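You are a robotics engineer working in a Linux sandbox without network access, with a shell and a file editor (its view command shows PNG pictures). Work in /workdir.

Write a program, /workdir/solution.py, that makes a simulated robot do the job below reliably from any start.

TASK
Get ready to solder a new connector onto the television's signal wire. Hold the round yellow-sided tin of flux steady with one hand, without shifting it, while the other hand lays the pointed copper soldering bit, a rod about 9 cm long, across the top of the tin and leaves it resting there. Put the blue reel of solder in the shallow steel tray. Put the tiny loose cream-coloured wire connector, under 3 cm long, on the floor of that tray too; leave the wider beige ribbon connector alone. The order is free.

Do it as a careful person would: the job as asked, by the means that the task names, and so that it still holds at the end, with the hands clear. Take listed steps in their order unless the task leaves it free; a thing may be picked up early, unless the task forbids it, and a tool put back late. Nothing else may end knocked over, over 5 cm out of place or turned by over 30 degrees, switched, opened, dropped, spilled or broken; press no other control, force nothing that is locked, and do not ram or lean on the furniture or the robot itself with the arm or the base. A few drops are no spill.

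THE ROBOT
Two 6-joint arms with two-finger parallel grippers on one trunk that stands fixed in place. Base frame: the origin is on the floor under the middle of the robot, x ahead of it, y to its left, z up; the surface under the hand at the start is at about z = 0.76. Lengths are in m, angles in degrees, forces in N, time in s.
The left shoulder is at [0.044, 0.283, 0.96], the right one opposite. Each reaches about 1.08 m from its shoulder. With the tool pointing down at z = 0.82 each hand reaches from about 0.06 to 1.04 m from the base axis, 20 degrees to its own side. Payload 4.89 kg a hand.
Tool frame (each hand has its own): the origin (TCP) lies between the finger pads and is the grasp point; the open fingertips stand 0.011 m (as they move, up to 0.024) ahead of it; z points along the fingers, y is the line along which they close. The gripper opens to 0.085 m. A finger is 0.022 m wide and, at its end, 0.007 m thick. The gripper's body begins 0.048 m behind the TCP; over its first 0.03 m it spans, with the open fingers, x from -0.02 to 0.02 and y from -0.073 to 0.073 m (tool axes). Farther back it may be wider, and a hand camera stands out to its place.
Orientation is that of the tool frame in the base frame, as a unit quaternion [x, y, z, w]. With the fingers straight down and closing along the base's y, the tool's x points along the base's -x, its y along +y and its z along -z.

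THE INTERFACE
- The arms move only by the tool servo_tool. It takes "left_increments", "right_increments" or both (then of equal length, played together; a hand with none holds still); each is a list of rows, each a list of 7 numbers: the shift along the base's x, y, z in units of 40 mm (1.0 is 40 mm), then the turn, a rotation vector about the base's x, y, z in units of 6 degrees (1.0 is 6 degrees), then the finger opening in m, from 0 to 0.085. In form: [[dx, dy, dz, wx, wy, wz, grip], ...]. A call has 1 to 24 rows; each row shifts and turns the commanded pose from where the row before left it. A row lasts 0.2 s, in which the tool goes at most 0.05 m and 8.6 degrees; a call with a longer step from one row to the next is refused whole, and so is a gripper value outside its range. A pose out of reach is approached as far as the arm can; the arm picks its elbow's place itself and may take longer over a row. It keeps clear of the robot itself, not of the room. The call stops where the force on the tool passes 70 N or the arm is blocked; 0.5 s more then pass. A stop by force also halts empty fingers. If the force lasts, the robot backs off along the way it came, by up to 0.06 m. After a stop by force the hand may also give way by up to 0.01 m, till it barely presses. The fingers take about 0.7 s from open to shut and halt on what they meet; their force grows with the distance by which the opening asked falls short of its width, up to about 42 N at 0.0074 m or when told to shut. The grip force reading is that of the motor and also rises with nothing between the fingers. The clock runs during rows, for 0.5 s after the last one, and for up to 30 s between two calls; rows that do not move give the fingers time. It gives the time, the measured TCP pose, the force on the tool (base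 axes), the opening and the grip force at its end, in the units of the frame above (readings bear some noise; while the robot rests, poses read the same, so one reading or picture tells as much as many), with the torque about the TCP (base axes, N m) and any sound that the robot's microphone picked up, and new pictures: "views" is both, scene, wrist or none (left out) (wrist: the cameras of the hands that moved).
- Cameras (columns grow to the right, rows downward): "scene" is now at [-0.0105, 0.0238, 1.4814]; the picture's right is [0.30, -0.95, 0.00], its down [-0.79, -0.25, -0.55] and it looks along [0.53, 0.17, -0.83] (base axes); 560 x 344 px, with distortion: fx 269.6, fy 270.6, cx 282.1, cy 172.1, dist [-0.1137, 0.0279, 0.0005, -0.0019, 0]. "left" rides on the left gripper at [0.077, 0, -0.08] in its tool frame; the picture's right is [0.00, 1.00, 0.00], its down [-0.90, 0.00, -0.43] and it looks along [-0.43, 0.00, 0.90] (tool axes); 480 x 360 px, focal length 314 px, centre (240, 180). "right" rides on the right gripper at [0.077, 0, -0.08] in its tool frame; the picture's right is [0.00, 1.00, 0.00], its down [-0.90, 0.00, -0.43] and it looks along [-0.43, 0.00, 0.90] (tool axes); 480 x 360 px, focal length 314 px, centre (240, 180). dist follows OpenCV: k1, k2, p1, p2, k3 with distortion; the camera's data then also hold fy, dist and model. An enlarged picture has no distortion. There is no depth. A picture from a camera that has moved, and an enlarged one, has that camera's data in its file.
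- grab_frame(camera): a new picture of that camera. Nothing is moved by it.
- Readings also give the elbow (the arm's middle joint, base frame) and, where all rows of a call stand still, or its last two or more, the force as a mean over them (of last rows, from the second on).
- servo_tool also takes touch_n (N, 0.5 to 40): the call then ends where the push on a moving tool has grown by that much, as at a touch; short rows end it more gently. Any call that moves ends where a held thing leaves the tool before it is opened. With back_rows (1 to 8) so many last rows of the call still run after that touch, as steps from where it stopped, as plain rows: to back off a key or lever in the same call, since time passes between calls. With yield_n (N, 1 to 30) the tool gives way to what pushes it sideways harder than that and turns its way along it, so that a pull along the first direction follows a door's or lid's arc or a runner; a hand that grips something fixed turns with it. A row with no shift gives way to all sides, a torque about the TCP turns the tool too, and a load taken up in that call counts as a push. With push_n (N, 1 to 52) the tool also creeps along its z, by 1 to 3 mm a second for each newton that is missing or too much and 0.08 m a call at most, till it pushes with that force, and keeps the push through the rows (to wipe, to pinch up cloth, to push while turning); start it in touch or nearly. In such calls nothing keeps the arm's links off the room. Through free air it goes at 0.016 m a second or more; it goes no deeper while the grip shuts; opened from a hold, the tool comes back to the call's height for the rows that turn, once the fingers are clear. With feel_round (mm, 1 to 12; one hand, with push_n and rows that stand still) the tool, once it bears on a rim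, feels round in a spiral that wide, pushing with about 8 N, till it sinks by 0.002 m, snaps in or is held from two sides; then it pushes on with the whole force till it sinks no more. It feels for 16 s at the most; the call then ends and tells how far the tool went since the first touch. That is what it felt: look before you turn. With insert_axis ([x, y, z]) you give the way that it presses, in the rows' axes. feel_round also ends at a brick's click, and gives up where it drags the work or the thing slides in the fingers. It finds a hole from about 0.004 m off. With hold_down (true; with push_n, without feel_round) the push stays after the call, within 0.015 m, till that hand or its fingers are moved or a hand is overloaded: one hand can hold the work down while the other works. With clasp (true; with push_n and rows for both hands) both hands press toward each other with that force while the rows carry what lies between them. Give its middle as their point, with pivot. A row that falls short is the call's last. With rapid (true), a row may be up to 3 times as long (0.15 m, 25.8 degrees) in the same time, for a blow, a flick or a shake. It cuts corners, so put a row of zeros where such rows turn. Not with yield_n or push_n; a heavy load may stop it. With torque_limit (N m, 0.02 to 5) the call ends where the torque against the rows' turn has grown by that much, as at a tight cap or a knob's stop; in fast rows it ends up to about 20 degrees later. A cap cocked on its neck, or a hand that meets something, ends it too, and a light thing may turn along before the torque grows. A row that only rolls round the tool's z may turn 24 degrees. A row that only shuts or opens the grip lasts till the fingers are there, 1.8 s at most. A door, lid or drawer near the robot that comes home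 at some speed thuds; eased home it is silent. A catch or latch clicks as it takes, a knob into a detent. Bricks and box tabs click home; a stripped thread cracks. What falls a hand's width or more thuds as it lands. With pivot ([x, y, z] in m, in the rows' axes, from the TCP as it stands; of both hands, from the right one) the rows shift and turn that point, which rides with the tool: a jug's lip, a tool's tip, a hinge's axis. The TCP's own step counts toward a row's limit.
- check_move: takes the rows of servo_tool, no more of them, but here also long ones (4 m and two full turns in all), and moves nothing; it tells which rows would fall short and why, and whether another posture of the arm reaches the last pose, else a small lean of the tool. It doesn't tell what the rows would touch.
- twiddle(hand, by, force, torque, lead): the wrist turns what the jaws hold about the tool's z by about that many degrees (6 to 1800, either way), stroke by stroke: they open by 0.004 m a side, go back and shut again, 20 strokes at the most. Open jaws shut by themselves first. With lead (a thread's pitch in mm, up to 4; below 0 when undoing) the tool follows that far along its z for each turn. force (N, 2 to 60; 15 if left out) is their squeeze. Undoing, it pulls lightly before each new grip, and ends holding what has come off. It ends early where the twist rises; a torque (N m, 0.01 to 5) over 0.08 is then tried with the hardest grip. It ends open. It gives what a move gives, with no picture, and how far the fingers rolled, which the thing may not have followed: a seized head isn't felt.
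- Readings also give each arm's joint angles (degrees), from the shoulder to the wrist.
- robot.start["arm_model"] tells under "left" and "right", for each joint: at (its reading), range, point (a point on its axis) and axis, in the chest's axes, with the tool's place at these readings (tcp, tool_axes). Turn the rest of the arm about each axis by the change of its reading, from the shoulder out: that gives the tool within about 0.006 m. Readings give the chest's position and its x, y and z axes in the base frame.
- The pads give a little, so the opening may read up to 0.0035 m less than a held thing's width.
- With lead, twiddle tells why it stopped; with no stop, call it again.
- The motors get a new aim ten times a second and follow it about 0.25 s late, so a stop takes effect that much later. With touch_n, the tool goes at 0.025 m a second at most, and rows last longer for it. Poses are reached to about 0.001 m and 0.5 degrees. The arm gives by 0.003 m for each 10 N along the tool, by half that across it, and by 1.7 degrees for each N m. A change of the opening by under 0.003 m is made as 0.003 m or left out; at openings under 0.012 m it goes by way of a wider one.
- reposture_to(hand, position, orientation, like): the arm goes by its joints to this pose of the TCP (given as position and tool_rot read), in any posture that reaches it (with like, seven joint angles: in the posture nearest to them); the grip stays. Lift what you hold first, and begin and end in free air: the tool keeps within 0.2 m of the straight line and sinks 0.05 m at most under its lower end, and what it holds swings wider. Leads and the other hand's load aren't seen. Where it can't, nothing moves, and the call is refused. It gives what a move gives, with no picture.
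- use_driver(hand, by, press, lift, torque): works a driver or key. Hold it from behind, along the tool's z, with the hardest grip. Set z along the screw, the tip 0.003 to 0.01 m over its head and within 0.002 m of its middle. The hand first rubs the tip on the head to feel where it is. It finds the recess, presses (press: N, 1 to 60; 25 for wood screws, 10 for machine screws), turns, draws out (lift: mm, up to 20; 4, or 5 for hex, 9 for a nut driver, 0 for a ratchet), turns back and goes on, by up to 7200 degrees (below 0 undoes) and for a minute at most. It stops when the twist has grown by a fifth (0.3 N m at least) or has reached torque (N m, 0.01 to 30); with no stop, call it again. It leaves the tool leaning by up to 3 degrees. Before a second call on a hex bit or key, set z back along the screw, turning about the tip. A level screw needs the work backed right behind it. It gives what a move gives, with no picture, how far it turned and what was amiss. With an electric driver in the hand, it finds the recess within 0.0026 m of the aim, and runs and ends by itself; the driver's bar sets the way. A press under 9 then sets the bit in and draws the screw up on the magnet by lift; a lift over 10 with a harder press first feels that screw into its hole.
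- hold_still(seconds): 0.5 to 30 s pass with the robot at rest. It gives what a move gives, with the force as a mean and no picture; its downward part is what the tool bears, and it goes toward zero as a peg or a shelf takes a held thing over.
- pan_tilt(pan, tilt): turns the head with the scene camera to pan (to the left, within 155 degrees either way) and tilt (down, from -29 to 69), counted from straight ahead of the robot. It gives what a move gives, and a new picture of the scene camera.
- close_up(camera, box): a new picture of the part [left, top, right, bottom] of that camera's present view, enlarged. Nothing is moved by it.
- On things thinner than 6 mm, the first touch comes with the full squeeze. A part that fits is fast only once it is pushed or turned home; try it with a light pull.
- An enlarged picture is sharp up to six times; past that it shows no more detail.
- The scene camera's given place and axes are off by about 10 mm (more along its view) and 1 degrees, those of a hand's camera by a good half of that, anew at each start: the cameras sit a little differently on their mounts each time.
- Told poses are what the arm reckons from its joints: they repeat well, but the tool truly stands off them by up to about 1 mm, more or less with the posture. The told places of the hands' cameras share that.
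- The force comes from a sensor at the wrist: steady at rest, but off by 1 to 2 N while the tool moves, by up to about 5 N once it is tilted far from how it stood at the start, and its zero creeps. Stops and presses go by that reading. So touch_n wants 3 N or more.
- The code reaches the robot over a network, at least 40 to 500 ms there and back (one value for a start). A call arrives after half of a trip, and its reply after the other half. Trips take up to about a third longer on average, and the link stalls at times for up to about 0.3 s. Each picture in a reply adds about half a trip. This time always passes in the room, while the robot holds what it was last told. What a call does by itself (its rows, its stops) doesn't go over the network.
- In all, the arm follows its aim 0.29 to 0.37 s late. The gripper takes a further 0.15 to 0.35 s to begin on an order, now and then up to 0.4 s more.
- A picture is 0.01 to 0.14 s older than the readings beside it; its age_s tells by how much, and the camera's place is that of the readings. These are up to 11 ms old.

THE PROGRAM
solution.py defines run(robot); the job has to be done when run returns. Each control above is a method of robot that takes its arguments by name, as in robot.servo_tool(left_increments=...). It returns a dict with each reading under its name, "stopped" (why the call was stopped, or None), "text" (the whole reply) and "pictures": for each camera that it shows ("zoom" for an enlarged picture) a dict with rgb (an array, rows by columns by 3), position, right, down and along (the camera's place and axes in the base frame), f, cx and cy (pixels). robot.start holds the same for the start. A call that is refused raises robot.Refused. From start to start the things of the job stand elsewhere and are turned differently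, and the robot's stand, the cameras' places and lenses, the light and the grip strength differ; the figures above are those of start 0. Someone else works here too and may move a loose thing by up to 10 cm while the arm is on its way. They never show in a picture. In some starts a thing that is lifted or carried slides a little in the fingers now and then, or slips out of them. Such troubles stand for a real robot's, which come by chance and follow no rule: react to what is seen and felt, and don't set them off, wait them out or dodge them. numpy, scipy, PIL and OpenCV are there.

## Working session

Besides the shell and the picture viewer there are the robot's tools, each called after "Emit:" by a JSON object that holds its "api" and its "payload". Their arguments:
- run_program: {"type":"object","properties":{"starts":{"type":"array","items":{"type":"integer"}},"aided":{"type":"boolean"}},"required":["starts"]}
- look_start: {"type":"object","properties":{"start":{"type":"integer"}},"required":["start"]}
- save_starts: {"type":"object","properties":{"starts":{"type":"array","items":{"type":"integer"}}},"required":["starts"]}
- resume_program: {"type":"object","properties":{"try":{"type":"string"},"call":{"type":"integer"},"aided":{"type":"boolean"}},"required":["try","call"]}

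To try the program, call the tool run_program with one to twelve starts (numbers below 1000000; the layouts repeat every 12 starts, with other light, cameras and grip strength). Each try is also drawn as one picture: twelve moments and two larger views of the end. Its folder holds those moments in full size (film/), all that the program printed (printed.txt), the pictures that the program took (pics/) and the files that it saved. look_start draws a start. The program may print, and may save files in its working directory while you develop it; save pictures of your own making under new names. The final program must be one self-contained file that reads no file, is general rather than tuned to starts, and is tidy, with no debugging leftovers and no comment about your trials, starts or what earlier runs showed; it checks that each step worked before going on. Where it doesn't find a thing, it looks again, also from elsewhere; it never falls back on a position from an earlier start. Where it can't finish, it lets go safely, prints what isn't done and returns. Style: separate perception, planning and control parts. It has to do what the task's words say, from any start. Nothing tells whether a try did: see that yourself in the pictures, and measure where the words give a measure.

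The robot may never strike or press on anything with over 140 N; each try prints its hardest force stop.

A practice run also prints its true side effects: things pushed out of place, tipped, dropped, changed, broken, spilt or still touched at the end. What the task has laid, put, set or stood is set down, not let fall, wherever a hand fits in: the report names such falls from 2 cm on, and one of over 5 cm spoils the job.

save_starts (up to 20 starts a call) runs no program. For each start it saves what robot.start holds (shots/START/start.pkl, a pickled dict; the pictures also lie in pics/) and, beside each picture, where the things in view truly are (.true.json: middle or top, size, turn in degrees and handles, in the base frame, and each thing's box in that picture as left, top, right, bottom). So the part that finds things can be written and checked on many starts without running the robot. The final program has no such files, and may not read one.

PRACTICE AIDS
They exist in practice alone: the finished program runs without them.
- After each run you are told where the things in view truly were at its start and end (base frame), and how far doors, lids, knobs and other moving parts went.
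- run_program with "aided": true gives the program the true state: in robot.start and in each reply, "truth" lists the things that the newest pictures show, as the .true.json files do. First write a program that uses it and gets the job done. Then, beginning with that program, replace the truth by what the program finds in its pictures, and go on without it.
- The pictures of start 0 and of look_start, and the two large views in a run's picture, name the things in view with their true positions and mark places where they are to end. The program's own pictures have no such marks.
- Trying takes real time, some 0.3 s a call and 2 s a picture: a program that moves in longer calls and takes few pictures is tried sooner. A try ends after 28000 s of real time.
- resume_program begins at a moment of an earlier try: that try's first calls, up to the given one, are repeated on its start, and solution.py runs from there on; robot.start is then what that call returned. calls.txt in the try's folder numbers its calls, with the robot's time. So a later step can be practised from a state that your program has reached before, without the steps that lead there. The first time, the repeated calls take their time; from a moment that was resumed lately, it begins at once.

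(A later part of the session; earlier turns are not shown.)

View /workdir/view/scenes.png

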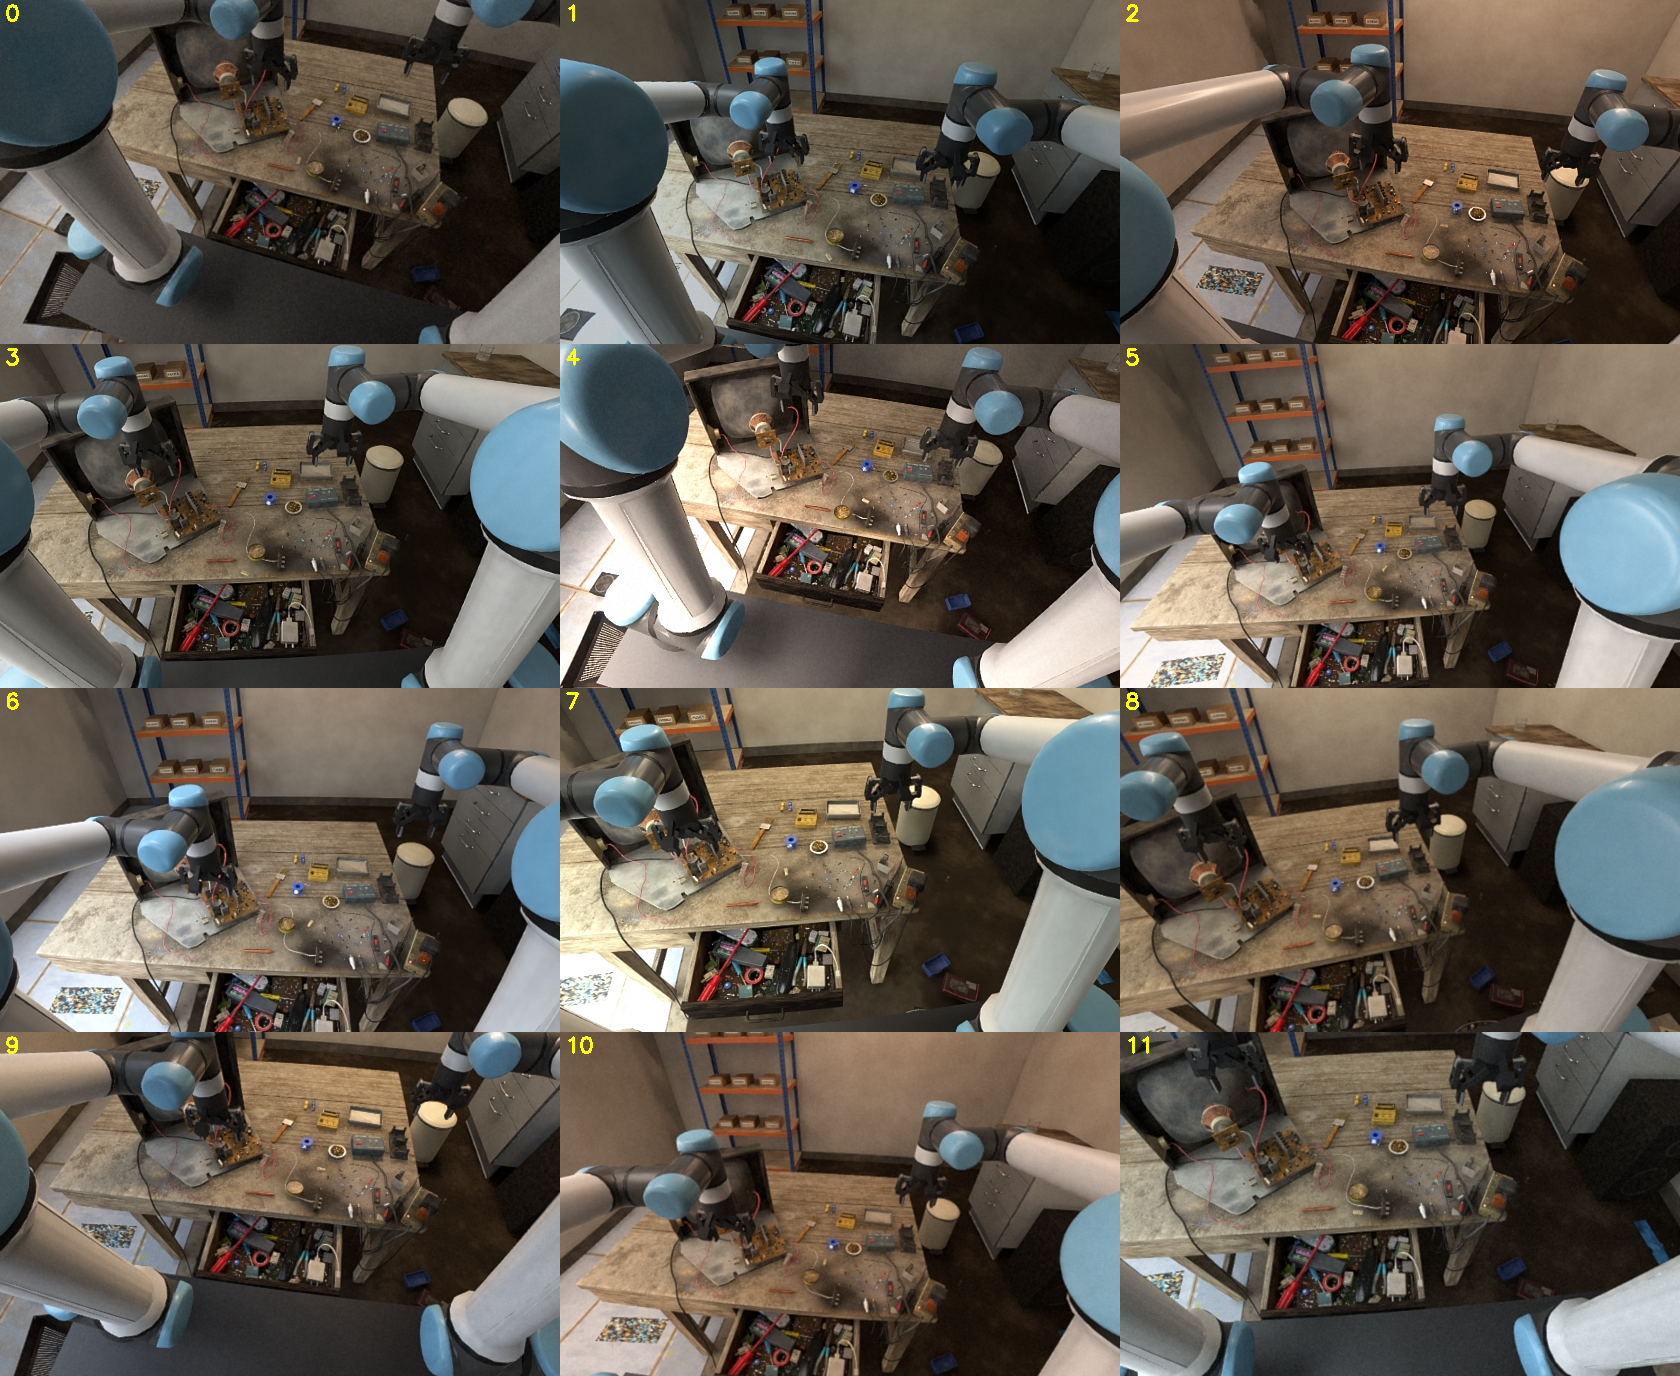

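```bash
cd /workdir; python3 - <<'E'
import pickle,numpy as np,cv2
for c in ('left','right'):
    ims=[]
    for s in range(12):
        d=pickle.load(open(f'/workdir/shots/{s}/start.pkl','rb'))
        im=d['pictures'][c]['rgb'][:,:,::-1].copy()
        cv2.putText(im,str(s),(5,20),0,0.7,(0,255,255),2)
        ims.append(im)
    cv2.imwrite(f'/workdir/view/{c}.png',np.vstack([np.hstack(ims[i:i+4]) for i in range(0,12,4)]))
E
```

```text
(no output)
```

View /workdir/view/left.png

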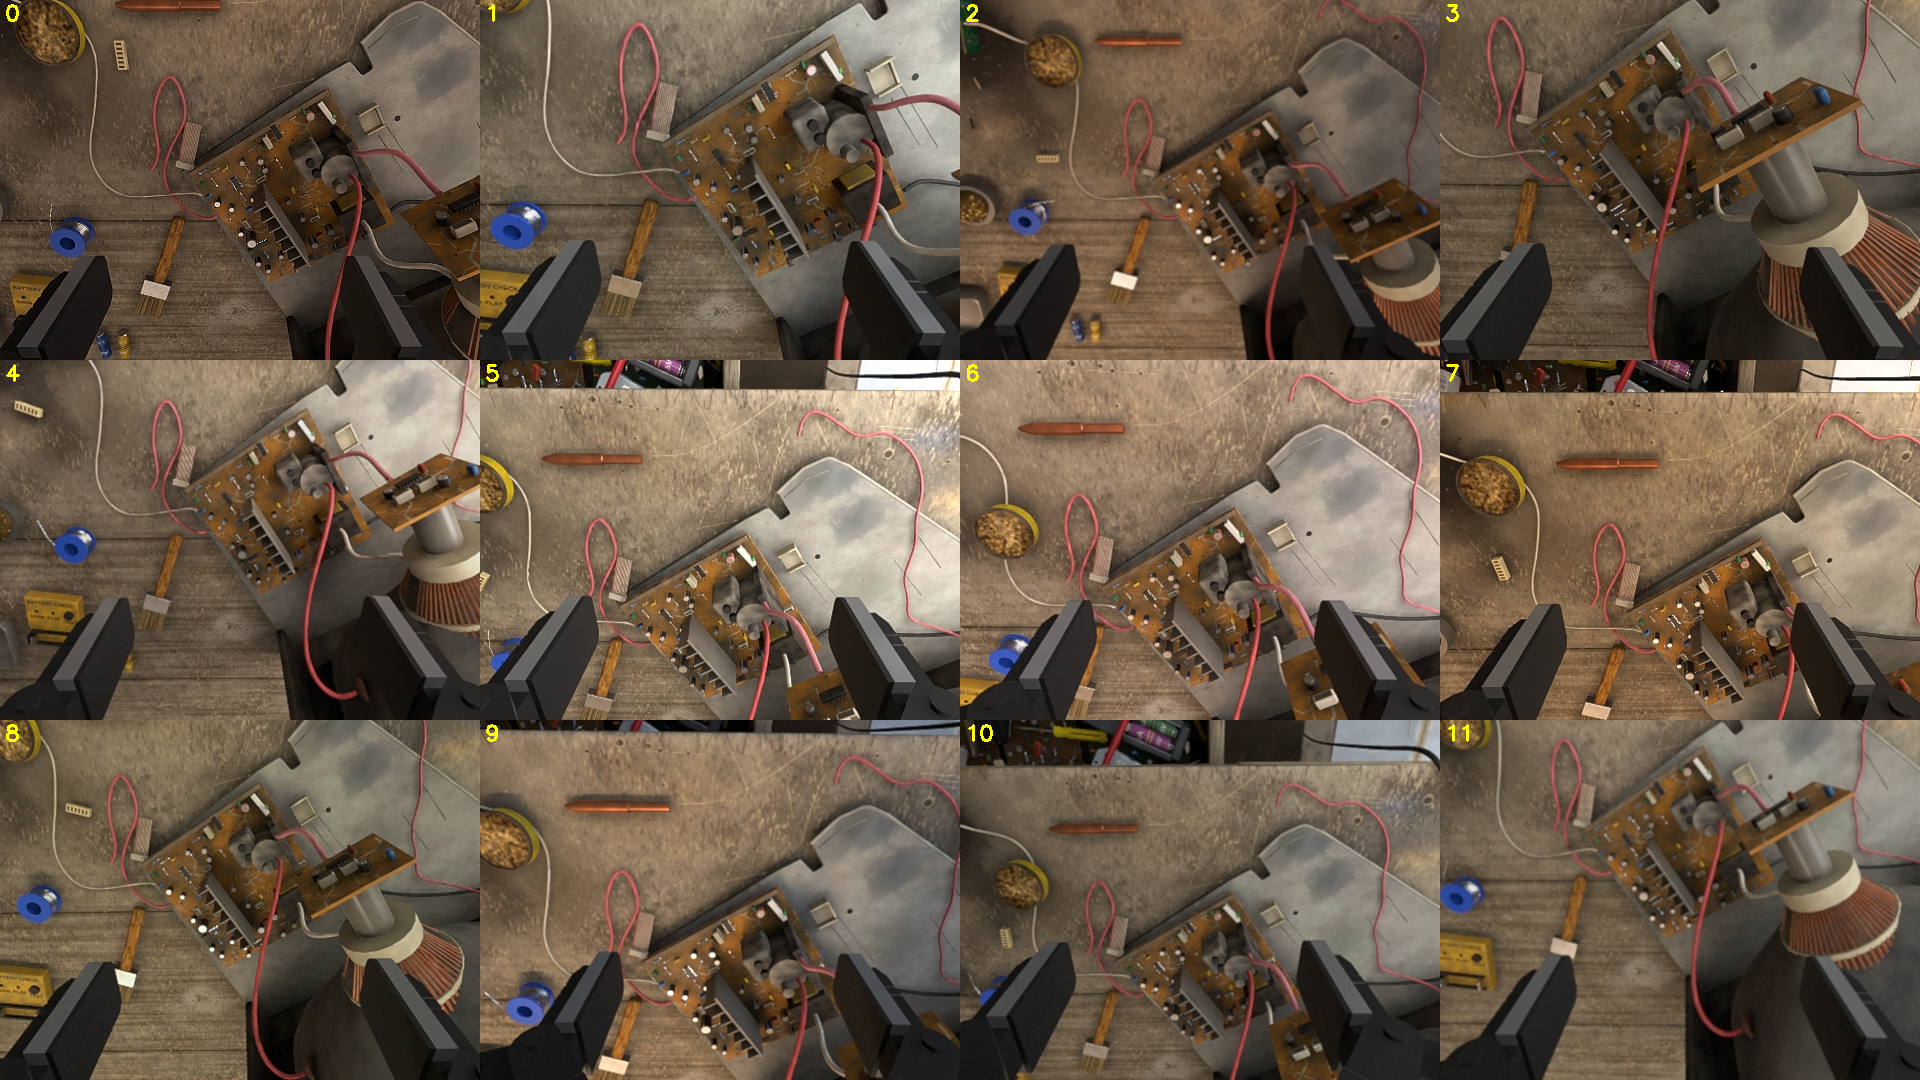

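View /workdir/view/right.png

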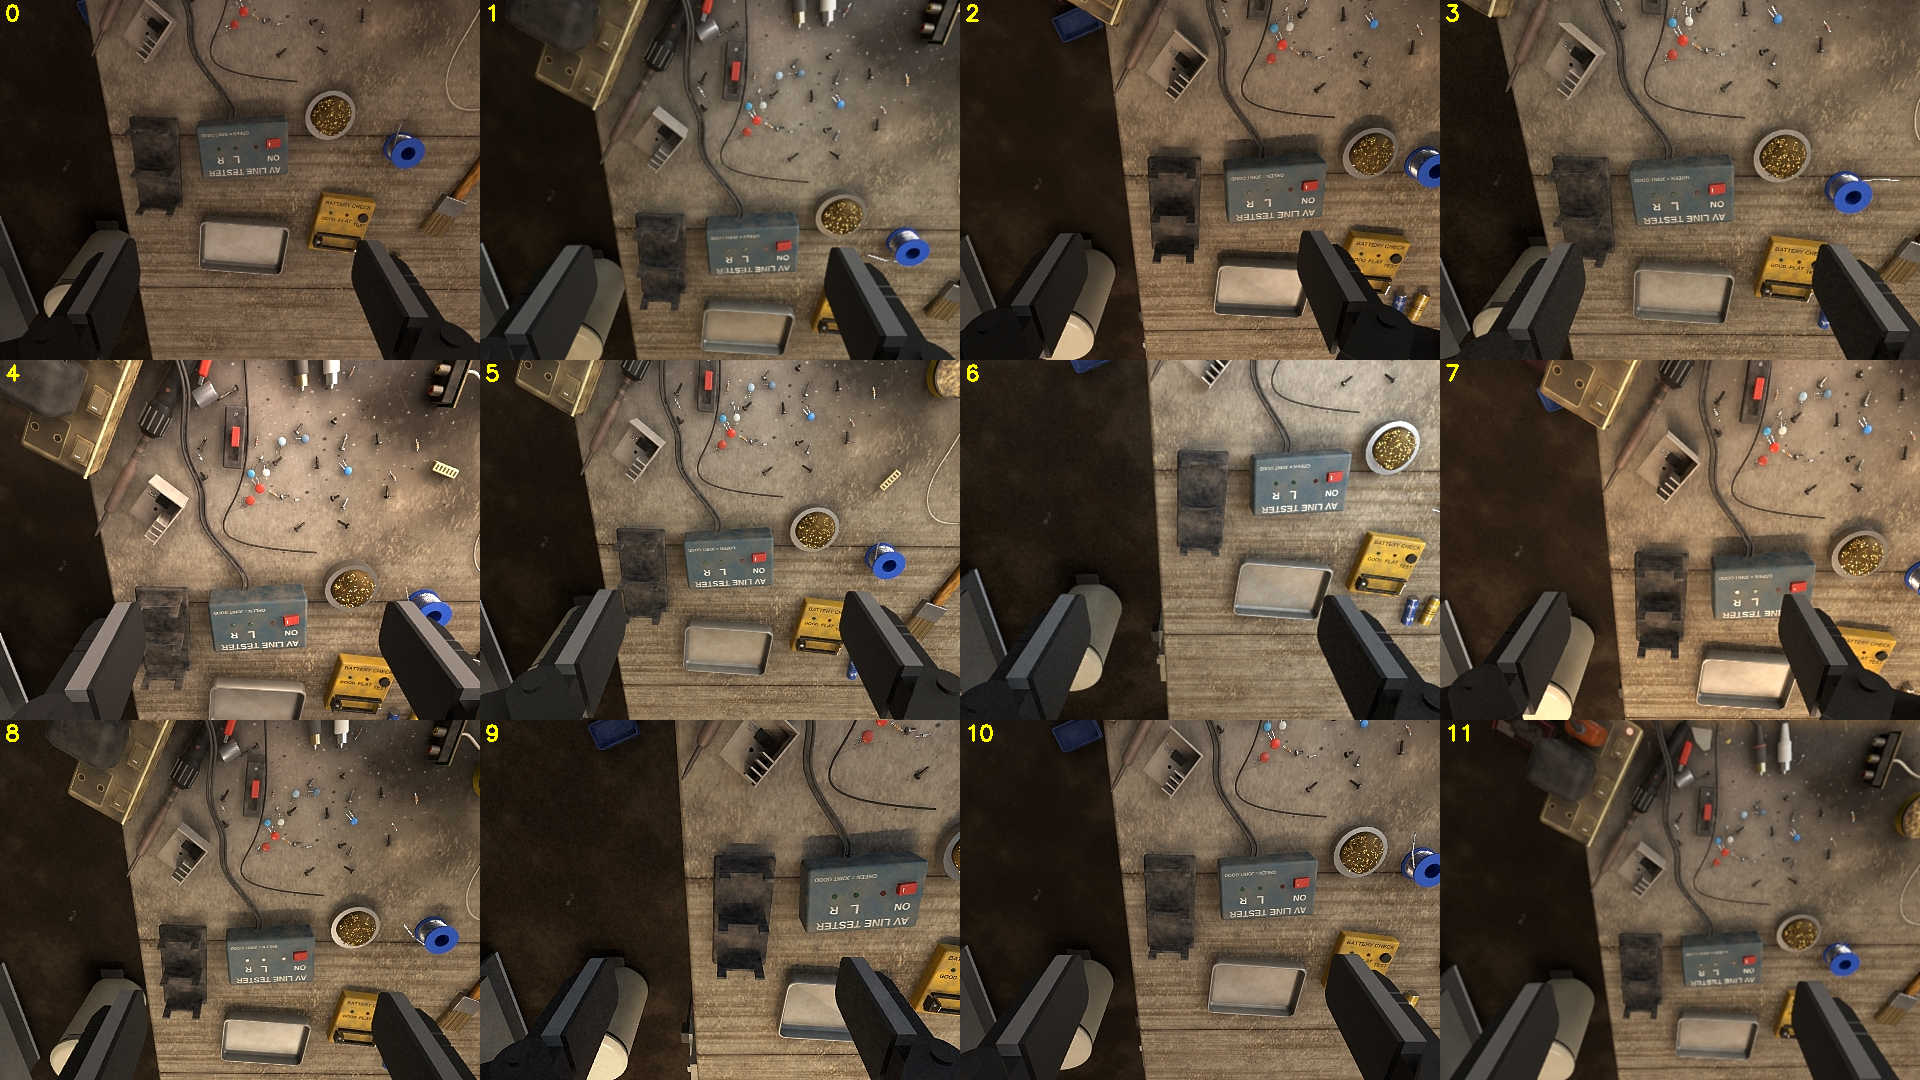

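```bash
cd /workdir; cat > dev/lib0.py <<'E'
import math, pickle
import numpy as np, cv2
from scipy.spatial.transform import Rotation as Rot

def down(yaw=0.0, lean=0.0):
    """tool pointing down; yaw about base z; lean>0 tips the fingers away from the camera side"""
    base = Rot.from_quat([0,1,0,0])
    return Rot.from_euler('z',yaw,degrees=True)*Rot.from_euler('y',-lean,degrees=True)*base

class Ctl:
    def __init__(s, robot):
        s.r=robot; s.last=robot.start; s.grip={'left':0.085,'right':0.085}; s.n=0
    def pose(s,h):
        return np.array(s.last[h+'_position']), Rot.from_quat(s.last[h+'_tool_rot'])
    def rows(s,h,p,R,grip,step=0.04,turn=8.0,p0=None,R0=None):
        if p0 is None: p0,R0=s.pose(h)
        d=np.array(p)-p0; w=(R*R0.inv()).as_rotvec(degrees=True)
        n=max(1,math.ceil(np.linalg.norm(d)/step),math.ceil(np.linalg.norm(w)/turn))
        return [list(d/n/0.04)+list(w/n/6)+[grip]]*n
    def move(s,h,p=None,R=None,grip=None,step=0.04,turn=8.0,**kw):
        p0,R0=s.pose(h)
        if p is None: p=p0
        if R is None: R=R0
        if grip is not None: s.grip[h]=grip
        rows=s.rows(h,p,R,s.grip[h],step,turn)
        while rows:
            s.last=s.r.servo_tool(**{h+'_increments':rows[:24]},**kw); rows=rows[24:]
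            if s.last['stopped']: print('STOP',s.last['stopped']); break
        p1,R1=s.pose(h)
        print(h,'t',s.last['time'],'at',p1.round(4),'err',((p1-p)*1000).round(1),round(np.degrees((R1*R.inv()).magnitude()),2),'F',s.last[h+'_wrist_force'],'w',s.last[h+'_grip_width'],s.last[h+'_grasp_force'])
        return s.last
    def truth(s,name):
        for t in s.T:
            if t['name']==name: return t
    def snap(s,cam,tag,box=None):
        r=s.r.grab_frame(camera=cam) if box is None else s.r.close_up(camera=cam,box=box)
        pic=list(r['pictures'].values())[0]
        pickle.dump({'pic':pic,'truth':r.get('truth')},open(f'snap_{tag}.pkl','wb'))
        return r
E
cat > dev/e1.py <<'E'
def run(robot):
    c=Ctl(robot); c.T=robot.start['truth']
    print(type(c.T), str(c.T)[:300])
    if isinstance(c.T,dict): c.T=c.T['things']
    p,R=c.pose('left')
    c.move('left',[0.40,0.30,1.05])
    tin=np.array(c.truth('flux tin')['centre'])
    c.move('right',[0.56,0.03,1.0]); r=c.snap('right','a'); print(r.keys()); print(r['text'])
    c.move('right',[tin[0],tin[1],0.86]); c.snap('right','b')
    r=c.snap('right','c',[160,90,320,210]); print(r['text'], {k:v for k,v in r['pictures']['zoom'].items() if k!='rgb'})
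    c.move('right',[tin[0],tin[1]-0.06,0.87],down(90,45)); c.snap('right','d')
    c.snap('scene','e'); c.snap('scene','f',[260,100,420,200])
    c.move('right',[0.69,0.036,0.87],down(0,0)); c.snap('right','g')
    c.move('right',[0.86,-0.17,0.87],down(0,0)); c.snap('right','h')
    c.move('left',[0.46,0.168,0.86],down(0,0)); c.snap('left','i')
    print(c.last['text'])
E
cat dev/lib0.py dev/e1.py > solution.py
```

```text
(no output)
```

Emit:
{"api": "run_program", "payload": {"starts": [0], "aided": true}}

```text
start 0: the program ran to its end; ended at 19 s after 16 calls; force stops 0; side effects: none; picture: runs/002_start0/film.png
truly, at the start (base frame, m): flux tin middle [0.483, 0.061, 0.769], turned -108.0 degrees; copper soldering bit middle [0.46, 0.168, 0.765], turned -90.0 degrees; solder reel middle [0.69, 0.036, 0.773], turned 171.0 degrees; parts tray top [0.86, -0.17, 0.763], turned -95.0 degrees; cream wire connector middle [0.502, 0.12, 0.763], turned -180.0 degrees; neck board harness middle [0.566, 0.342, 0.874]; anode lead middle [0.683, 0.32, 0.897]; yoke harness middle [0.652, 0.367, 0.867]; TV main board middle [0.647, 0.294, 0.807], turned -57.0 degrees; ribbon connector middle [0.591, 0.179, 0.769], turned -13.0 degrees; pink high-voltage wire middle [0.597, 0.16, 0.766]; tester switch middle [0.687, -0.135, 0.795], turned to -10.0 degrees (shut -10.0, open 10.0); white signal wire middle [0.562, 0.089, 0.765]; AV line tester middle [0.7, -0.17, 0.777], turned -86.0 degrees; opened television middle [0.644, 0.408, 0.926], turned -57.0 degrees; screw middle [0.589, -0.126, 0.762], turned 130.0 degrees
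truly, at the end (base frame, m): flux tin middle [0.483, 0.061, 0.769], turned -108.0 degrees; copper soldering bit middle [0.46, 0.168, 0.765], turned -90.0 degrees; solder reel middle [0.69, 0.036, 0.773], turned 171.0 degrees; parts tray top [0.86, -0.17, 0.763], turned -95.0 degrees; cream wire connector middle [0.502, 0.12, 0.763], turned -180.0 degrees; parts tray middle [0.86, -0.17, 0.77], turned -95.0 degrees; sprung battery contact middle [0.84, -0.058, 0.785], slid to -0.0 (shut 0.0, open 0.004); white signal wire middle [0.562, 0.089, 0.765]; ribbon connector middle [0.591, 0.179, 0.769], turned -13.0 degrees; pink high-voltage wire middle [0.597, 0.16, 0.766]; battery checker middle [0.82, -0.03, 0.775], turned 82.0 degrees; AV line tester middle [0.7, -0.17, 0.777], turned -86.0 degrees; number 4 key middle [0.43, 0.18, 0.67], slid to -0.0 (shut 0.0, open 0.001); number 1 key middle [0.423, 0.169, 0.67], slid to -0.0 (shut 0.0, open 0.001); number 5 key middle [0.419, 0.186, 0.67], slid to -0.0 (shut 0.0, open 0.001); number 8 key middle [0.425, 0.198, 0.67], slid to -0.0 (shut 0.0, open 0.001)
truly, parts that move: tester switch turns from -10 (shut) to 10 (open) degrees: -10 at the start, -10 to -10 on the way, -10 at the end; black test button slides from 0 (shut) to 1 (open) mm: -0 at the start, -0 to -0 on the way, -0 at the end; sprung battery contact slides from 0 (shut) to 4 (open) mm: -0 at the start, -0 to -0 on the way, -0 at the end; number 4 key slides from 0 (shut) to 1 (open) mm: -0 at the start, -0 to -0 on the way, -0 at the end; number 1 key slides from 0 (shut) to 1 (open) mm: -0 at the start, -0 to -0 on the way, -0 at the end; number 5 key slides from 0 (shut) to 1 (open) mm: -0 at the start, -0 to -0 on the way, -0 at the end; number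 8 key slides from 0 (shut) to 1 (open) mm: -0 at the start, -0 to -0 on the way, -0 at the end
<class 'list'> [{'name': 'flux tin', 'centre': [0.483, 0.061, 0.769], 'size': [0.055, 0.055, 0.016], 'yaw': -108.0, 'tilt': 3, 'foot_top_z': [0.76, 0.779]}, {'name': 'copper soldering bit', 'centre': [0.46, 0.168, 0.765], 'size': [0.093, 0.011, 0.01], 'yaw': -90.0, 'tilt': 0, 'foot_top_z': [0.76, 0.77]}, {'name': 
left t 1.8 at [0.3999 0.2998 1.0497] err [-0.1 -0.2 -0.3] 0.16 F [0.2, 0.1, -0.3] w 0.0851 0.0
right t 3.8 at [0.56   0.0305 1.0006] err [0.  0.5 0.6] 0.23 F [1.2, -0.2, -0.4] w 0.0851 0.1
dict_keys(['stopped', 'text', 'taken', 'truth', 'pictures'])
taken
right t 5.8 at [0.4834 0.0599 0.8594] err [ 0.4 -1.1 -0.6] 0.11 F [0.8, 0.0, 0.3] w 0.0851 0.0
3.00 times; it has an f, cx and cy of its own {'position': array([0.4057, 0.0595, 0.9396]), 'right': array([ 5.e-04,  1.e+00, -6.e-04]), 'down': array([ 9.028e-01, -2.000e-04,  4.301e-01]), 'along': array([ 4.301e-01, -7.000e-04, -9.028e-01]), 'f': 940.4, 'cx': 240.0, 'cy': 270.0, 'age_s': 0.028}
right t 9.7 at [0.483  0.0023 0.8705] err [0.  1.3 0.5] 0.13 F [0.7, -0.1, 0.0] w 0.0851 0.1
right t 13.8 at [0.6894 0.0355 0.8698] err [-0.6 -0.5 -0.2] 0.16 F [0.6, -0.2, 0.0] w 0.0851 0.0
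right t 16.2 at [ 0.8606 -0.1698  0.8703] err [0.6 0.2 0.3] 0.28 F [0.1, 0.8, 0.1] w 0.0851 0.1
left t 18.5 at [0.4606 0.1682 0.8605] err [0.6 0.2 0.5] 0.26 F [-0.6, -0.1, 0.2] w 0.0851 0.0
time: 18.5
left_position: [0.4606, 0.1682, 0.8605]
left_tool_rot: [0.0, 1.0, 0.002, -0.001]
left_wrist_force: [-0.6, -0.1, 0.2]
left_torque: [0.01, -0.09, 0.02]
left_grip_width: 0.0851
left_grasp_force: 0.0
left_joint angles: [15.7, 10.3, 0.0, 124.4, 134.5, 90.1, 15.7]
left_elbow: [0.1311, 0.3931, 1.3779]
right_position: [0.8611, -0.1703, 0.8698]
right_tool_rot: [0.0, 1.0, 0.001, 0.0]
right_wrist_force: [0.0, 0.4, 0.5]
right_torque: [-0.06, 0.02, 0.0]
right_grip_width: 0.0851
right_grasp_force: 0.0
right_joint angles: [8.1, 54.8, 0.0, 48.9, 103.7, 89.9, 8.1]
right_elbow: [0.4032, -0.3639, 1.2051]
left joints allow a turn about the tool's z of: [190.0, -160.0]
chest position: [-0.0001, 0.0, 0.96]
chest axes: [[1.0, -0.0001, -0.0001], [0.0001, 1.0, 0.0], [0.0001, 0.0, 1.0]]
head pan, tilt: [17.5, 56.3]
```

```bash
cd /workdir; ls -R runs/002_start0 | head -60; cat runs/002_start0/calls.txt; cat > dev/mosaic.py <<'E'
import sys,cv2,numpy as np
def mosaic(files,out,cols=3,w=640,h=480):
    ims=[]
    for f in files:
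        im=cv2.imread(f) if isinstance(f,str) else f
        s=min(w/im.shape[1],h/im.shape[0]); im=cv2.resize(im,None,fx=s,fy=s,interpolation=cv2.INTER_CUBIC if s>1 else cv2.INTER_AREA)
        t=np.zeros((h,w,3),np.uint8); t[:im.shape[0],:im.shape[1]]=im[:h,:w]
        if isinstance(f,str): cv2.putText(t,'/'.join(f.split('/')[-3:]).replace('/pics','').replace('.png',''),(4,14),0,0.45,(0,255,255),1)
        ims.append(t)
    while len(ims)%cols: ims.append(np.zeros((h,w,3),np.uint8))
    cv2.imwrite(out,np.vstack([np.hstack(ims[i:i+cols]) for i in range(0,len(ims),cols)]))
if __name__=='__main__':
    mosaic(sys.argv[4:],sys.argv[1],int(sys.argv[2]),int(sys.argv[3]),int(sys.argv[3])*3//4)
E
python3 dev/mosaic.py view/m.png 3 640 runs/002_start0/pics/*.png
```

```text
runs/002_start0:
calls.txt
film
film.png
pics
printed.txt
snap_a.pkl
snap_b.pkl
snap_c.pkl
snap_d.pkl
snap_e.pkl
snap_f.pkl
snap_g.pkl
snap_h.pkl
snap_i.pkl
solution.py

runs/002_start0/film:
00_0s.png
01_0s.png
02_6s.png
03_6s.png
04_6s.png
05_10s.png
06_10s.png
07_16s.png
08_16s.png
09_16s.png
10_19s.png
11_19s.png

runs/002_start0/pics:
000_left.json
000_left.png
000_right.json
000_right.png
000_scene.json
000_scene.png
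003_right.json
003_right.png
006_right.json
006_right.png
007_zoom.json
007_zoom.png
009_right.json
009_right.png
010_scene.json
010_scene.png
011_zoom.json
011_zoom.png
013_right.json
013_right.png
016_right.json
016_right.png
018_left.json
018_left.png
1 1.8 s servo_tool
2 3.8 s servo_tool
3 3.9 s grab_frame
4 5.8 s servo_tool
5 6.0 s grab_frame
6 6.2 s close_up
7 9.7 s servo_tool
8 9.8 s grab_frame
9 10.1 s grab_frame
10 10.3 s close_up
11 13.8 s servo_tool
12 13.9 s grab_frame
13 16.2 s servo_tool
14 16.4 s grab_frame
15 18.5 s servo_tool
16 18.6 s grab_frame
```

View /workdir/view/m.png

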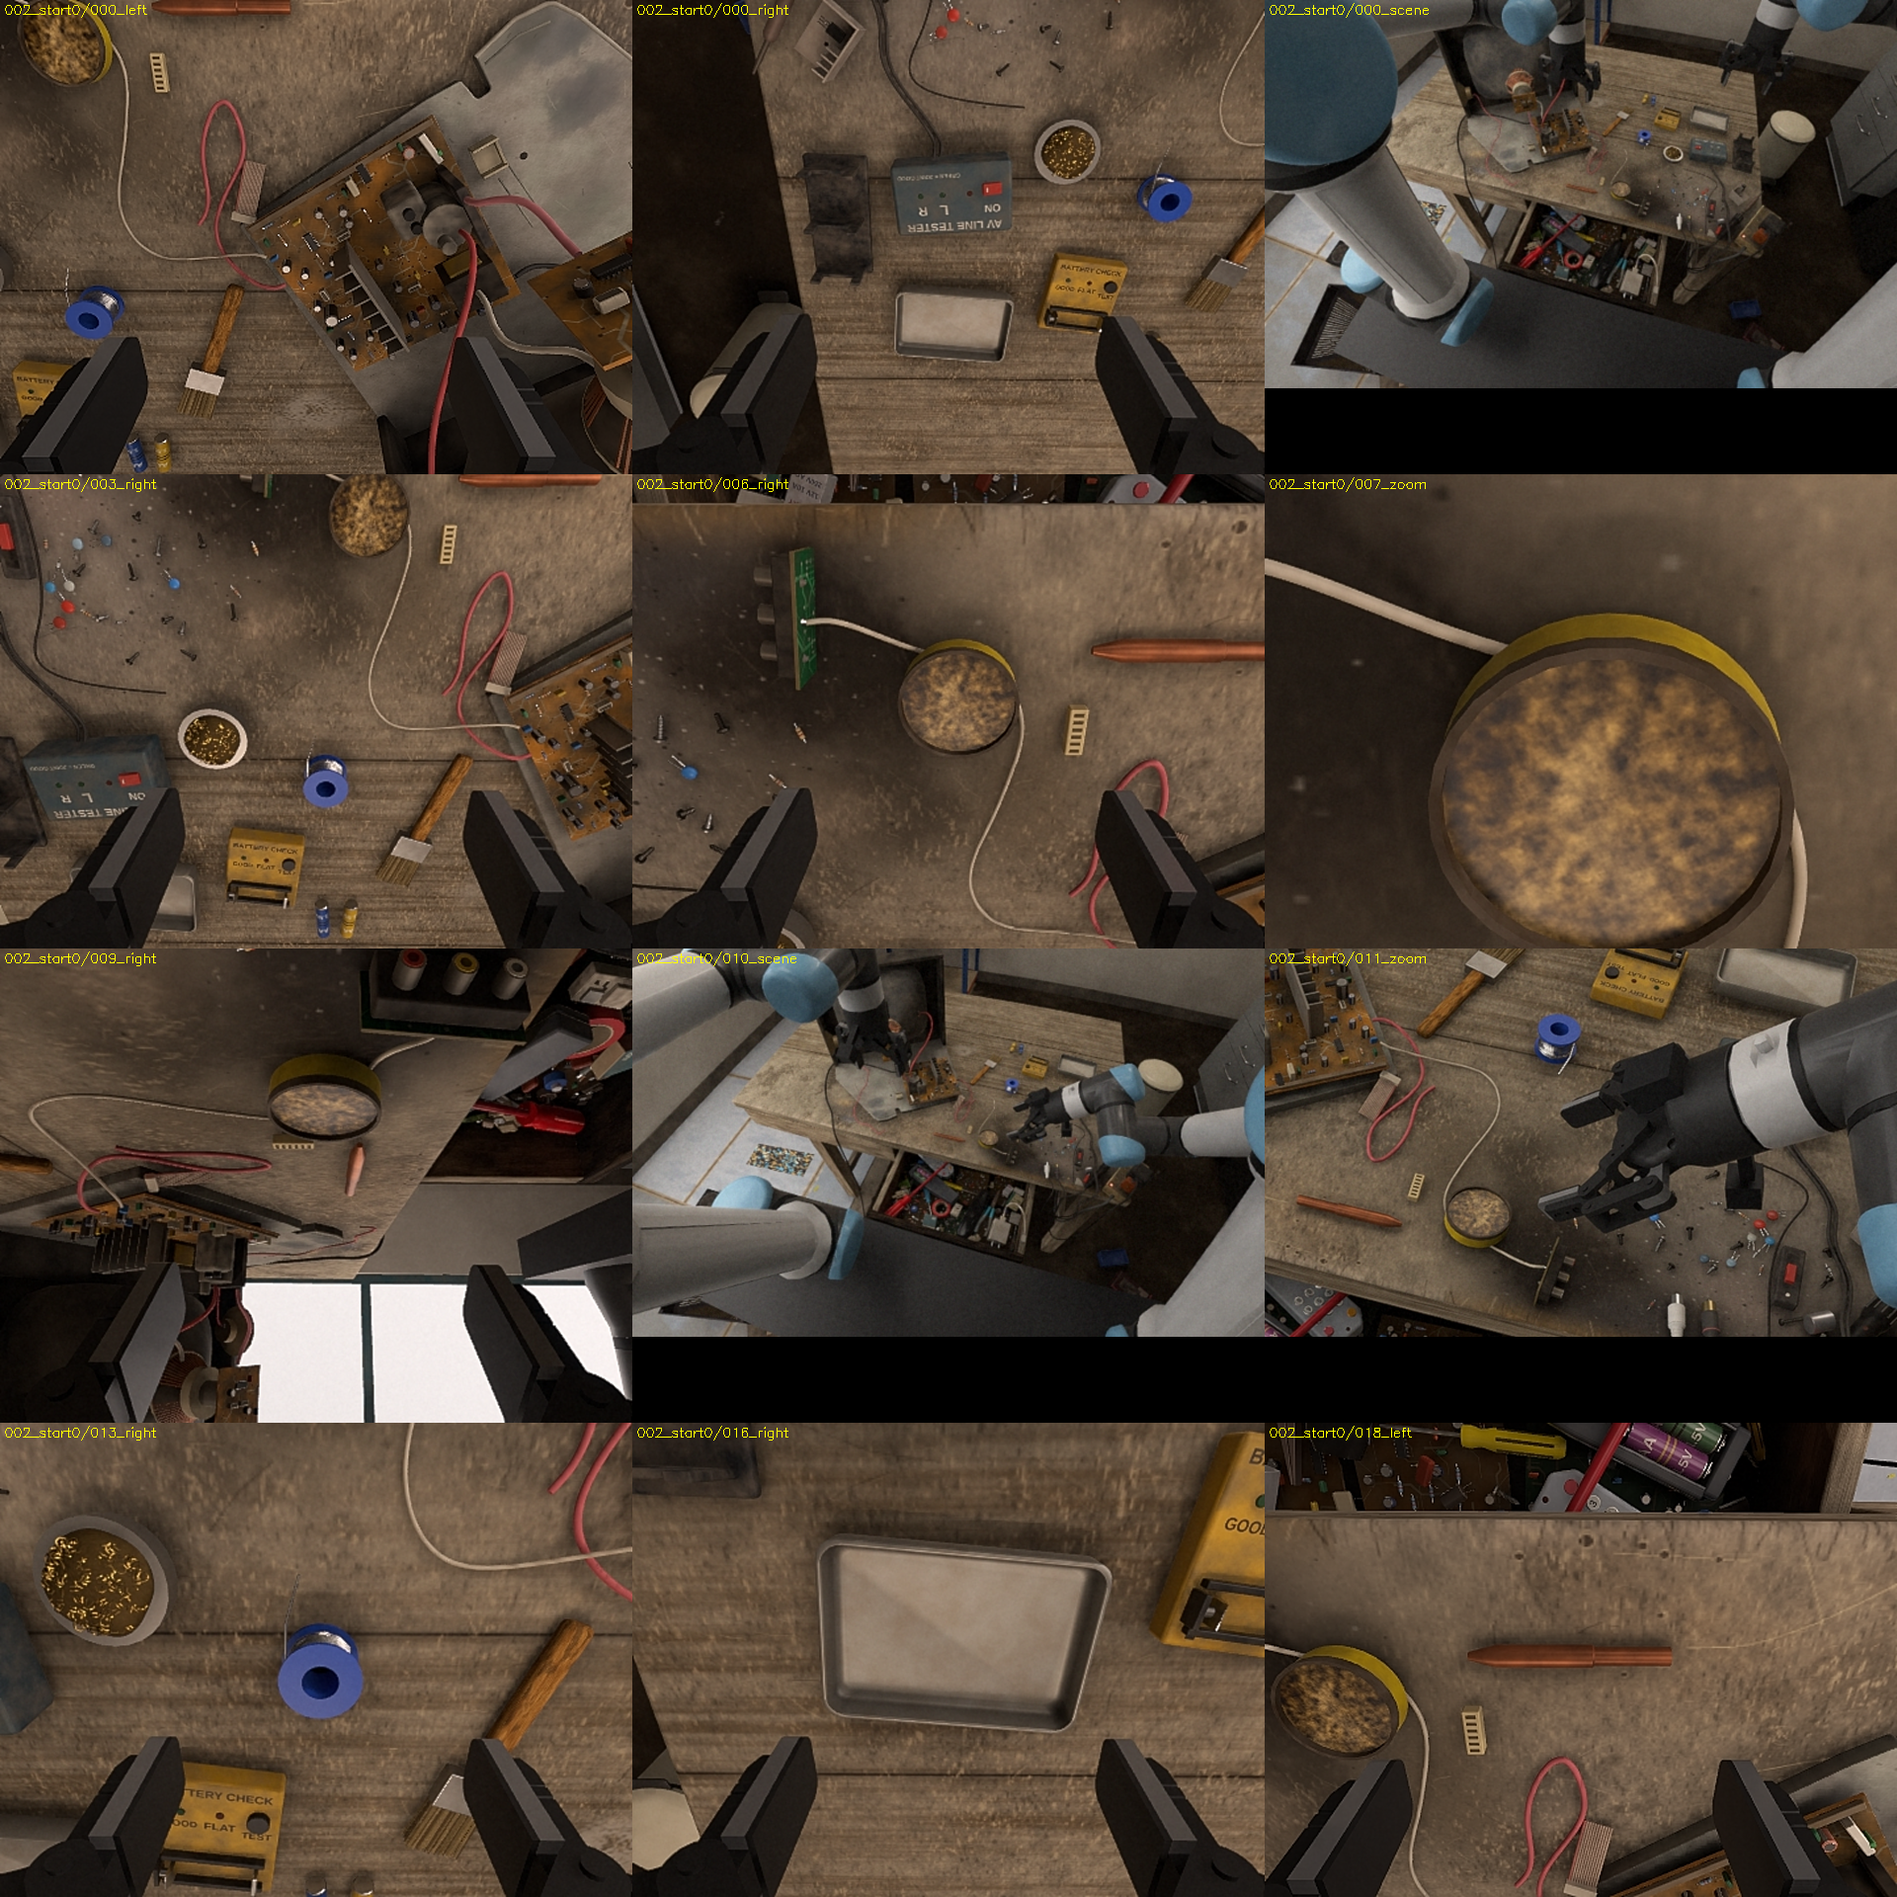

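```bash
cd /workdir; cat > dev/e2.py <<'E'
def tipz(w): return 0.024-(0.05668-math.sqrt(0.057**2-(w/2-0.006)**2))
def tcp_for(corner,R,w):
    """TCP so that lowest fingertip edge is at corner"""
    M=R.as_matrix(); x,z=M[:,0],M[:,2]
    return np.array(corner)-z*tipz(w)-x*0.011*(-np.sign(x[2]) if abs(x[2])>0.02 else 0)
def show(r,names=('flux tin','copper soldering bit')):
    print('   ',r.get('time'),[(t['name'][:4],t['centre'],t['yaw'],t['tilt'],t['foot_top_z']) for t in r.get('truth',[]) if t['name'] in names])
def run(robot):
    c=Ctl(robot); c.T=robot.start['truth']
    tin=np.array(c.truth('flux tin')['centre']); bit=np.array(c.truth('copper soldering bit')['centre'])
    p,R=c.pose('left')
    c.move('left',[bit[0]-0.02,bit[1]+0.02,max(p[2],1.0)])
    RL=down(-90,25)
    pb=tcp_for([bit[0],bit[1]+0.025,0.7612],RL,0.01)
    c.move('left',pb+[0,0,0.08],RL,grip=0.03); show(c.snap('left','a'))
    c.move('left',pb+[0,0,0.01]); c.move('left',pb,step=0.005,touch_n=5)
    c.move('left',grip=0.0); show(c.snap('left','b'))
    c.move('left',pb+[0,0,0.06],step=0.02); show(c.snap('left','c'))
    RR=down(90,20)
    pt=tcp_for([tin[0],tin[1]-0.003,0.765],RR,0.055)
    c.move('right',pt+[0,0,0.08],RR,grip=0.072); show(c.snap('right','d'))
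    c.move('right',pt+[0,0,0.02]); c.move('right',pt,step=0.005,touch_n=5)
    for g in (0.060,0.055,0.052):
        c.move('right',grip=g); show(c.snap('right','e'))
    pl=tcp_for([tin[0],tin[1]+0.025,0.7612+0.0175],RL,0.01)
    c.move('left',pl+[0,0.07,0.012])
    print(robot.check_move(left_increments=c.rows('left',pl+[0,0,0.012],RL,0.0,step=0.01))['text'])
    c.move('left',pl+[0,0,0.012],step=0.02)
    show(c.snap('scene','f',[230,90,390,210]))
    c.move('left',pl+[0,0,-0.004],step=0.002,touch_n=3)
    show(c.snap('right','g'))
    c.move('left',grip=0.022); show(c.snap('right','h'))
    for i in range(2):
        robot.hold_still(seconds=1); show(c.snap('left','i'))
    p,_=c.pose('left')
    c.move('left',p+[0,0.02,0.04],step=0.01); c.move('left',p+[0,0.12,0.08]); show(c.snap('right','j'))
    c.move('right',grip=0.075); show(c.snap('right','k'))
    p,_=c.pose('right')
    c.move('right',p+[0,-0.01,0.06],step=0.02)
    for i in range(2):
        robot.hold_still(seconds=5); show(c.snap('right','l'))
E
cat dev/lib0.py dev/e2.py > solution.py
```

```text
(no output)
```

Emit:
{"api": "run_program", "payload": {"starts": [0], "aided": true}}

```text
start 0: the program ran to its end; ended at 52 s after 41 calls; force stops 0; side effects: none; picture: runs/003_start0/film.png
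truly, at the start (base frame, m): flux tin middle [0.483, 0.061, 0.769], turned -108.0 degrees; copper soldering bit middle [0.46, 0.168, 0.765], turned -90.0 degrees; solder reel middle [0.69, 0.036, 0.773], turned 171.0 degrees; parts tray top [0.86, -0.17, 0.763], turned -95.0 degrees; cream wire connector middle [0.502, 0.12, 0.763], turned -180.0 degrees; neck board harness middle [0.566, 0.342, 0.874]; anode lead middle [0.683, 0.32, 0.897]; yoke harness middle [0.652, 0.367, 0.867]; TV main board middle [0.647, 0.294, 0.807], turned -57.0 degrees; ribbon connector middle [0.591, 0.179, 0.769], turned -13.0 degrees; pink high-voltage wire middle [0.597, 0.16, 0.766]; tester switch middle [0.687, -0.135, 0.795], turned to -10.0 degrees (shut -10.0, open 10.0); white signal wire middle [0.562, 0.089, 0.765]; AV line tester middle [0.7, -0.17, 0.777], turned -86.0 degrees; opened television middle [0.644, 0.408, 0.926], turned -57.0 degrees; screw middle [0.589, -0.126, 0.762], turned 130.0 degrees
truly, at the end (base frame, m): flux tin middle [0.484, 0.061, 0.769], turned -108.0 degrees; copper soldering bit middle [0.483, 0.062, 0.782], turned -89.0 degrees; solder reel middle [0.69, 0.036, 0.773], turned 171.0 degrees; parts tray top [0.86, -0.17, 0.763], turned -95.0 degrees; cream wire connector middle [0.502, 0.12, 0.763], turned -180.0 degrees; AV jack board middle [0.443, -0.012, 0.772], turned -7.0 degrees; white signal wire middle [0.562, 0.089, 0.765]; screw middle [0.5, -0.06, 0.762], turned -165.0 degrees; screw middle [0.552, -0.04, 0.762], turned -175.0 degrees; screw middle [0.503, -0.091, 0.762], turned 165.0 degrees; ribbon connector middle [0.591, 0.179, 0.769], turned -13.0 degrees; pink high-voltage wire middle [0.597, 0.16, 0.766]; screw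 middle [0.483, -0.103, 0.762], turned 150.0 degrees; screw middle [0.587, -0.081, 0.762], turned -120.0 degrees; white phono plug middle [0.433, -0.113, 0.766], turned -14.0 degrees; disc capacitor middle [0.501, -0.133, 0.762], turned -81.0 degrees
truly, parts that move: tester switch turns from -10 (shut) to 10 (open) degrees: -10 at the start, -10 to -10 on the way, -10 at the end; bench drawer slides from 0 (shut) to 330 (open) mm: 216 at the start, 216 to 216 on the way, 216 at the end
.7, 0.6] w 0.0552 0.1
    None [('flux', [0.484, 0.061, 0.769], -108.0, 3, [0.76, 0.779]), ('copp', [0.461, 0.169, 0.825], -89.0, 1, [0.82, 0.83])]
right t 22.1 at [0.4833 0.0612 0.787 ] err [-0.1  0.   0.1] 0.0 F [0.6, -0.8, 0.6] w 0.0552 13.4
    None [('flux', [0.484, 0.061, 0.769], -108.0, 3, [0.76, 0.779]), ('copp', [0.461, 0.169, 0.825], -89.0, 1, [0.82, 0.83])]
left t 23.6 at [0.4824 0.1566 0.8172] err [-0.6  0.3 -0.2] 0.15 F [0.9, -0.6, -1.2] w 0.0104 42.0
every row is in reach
left t 25.3 at [0.4836 0.0866 0.8171] err [ 0.6  0.3 -0.3] 0.0 F [1.2, -0.8, -0.2] w 0.0104 42.4
    None [('flux', [0.484, 0.061, 0.769], -108.0, 3, [0.76, 0.779]), ('copp', [0.484, 0.062, 0.794], -89.0, 1, [0.789, 0.799])]
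STOP stopped in row 8 (left hand): the force on the tool changed by as much as was asked (hand on the other arm); the commanded pose now lies on the row's line, as far along as the tool got
left t 27.7 at [0.4826 0.0865 0.8073] err [-0.4  0.2  5.9] 0.19 F [0.7, -0.7, -1.2] w 0.0104 41.7
    None [('flux', [0.484, 0.061, 0.769], -108.0, 3, [0.76, 0.779]), ('copp', [0.483, 0.062, 0.784], -89.0, 1, [0.779, 0.789])]
left t 29.3 at [0.4826 0.0865 0.8074] err [0.  0.  0.1] 0.08 F [1.0, -1.0, -0.5] w 0.0216 0.1
    None [('flux', [0.484, 0.061, 0.769], -108.0, 3, [0.76, 0.779]), ('copp', [0.483, 0.062, 0.782], -89.0, 3, [0.776, 0.788])]
    None [('flux', [0.484, 0.061, 0.769], -108.0, 3, [0.76, 0.779]), ('copp', [0.483, 0.062, 0.782], -89.0, 3, [0.776, 0.788])]
    None [('flux', [0.484, 0.061, 0.769], -108.0, 3, [0.76, 0.779]), ('copp', [0.483, 0.062, 0.782], -89.0, 3, [0.776, 0.788])]
left t 35.1 at [0.4833 0.1065 0.8476] err [0.7 0.  0.2] 0.18 F [0.6, -0.5, -0.4] w 0.0216 0.1
left t 36.5 at [0.4822 0.2063 0.8876] err [-0.4 -0.2  0.2] 0.16 F [0.8, -1.2, -0.2] w 0.0216 0.1
    None [('flux', [0.484, 0.061, 0.769], -108.0, 3, [0.76, 0.779]), ('copp', [0.483, 0.062, 0.782], -89.0, 3, [0.776, 0.788])]
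right t 38.2 at [0.4834 0.0612 0.787 ] err [0. 0. 0.] 0.0 F [0.8, -0.2, 0.0] w 0.0756 0.0
    None [('flux', [0.484, 0.061, 0.769], -108.0, 3, [0.76, 0.779]), ('copp', [0.483, 0.062, 0.782], -89.0, 3, [0.776, 0.788])]
right t 40.0 at [0.4834 0.0509 0.8464] err [ 0.  -0.3 -0.6] 0.0 F [0.8, -0.4, -0.6] w 0.0756 0.0
    None [('flux', [0.484, 0.061, 0.769], -108.0, 3, [0.76, 0.779]), ('copp', [0.483, 0.062, 0.782], -89.0, 3, [0.776, 0.788])]
    None [('flux', [0.484, 0.061, 0.769], -108.0, 3, [0.76, 0.779]), ('copp', [0.483, 0.062, 0.782], -89.0, 3, [0.776, 0.788])]
```

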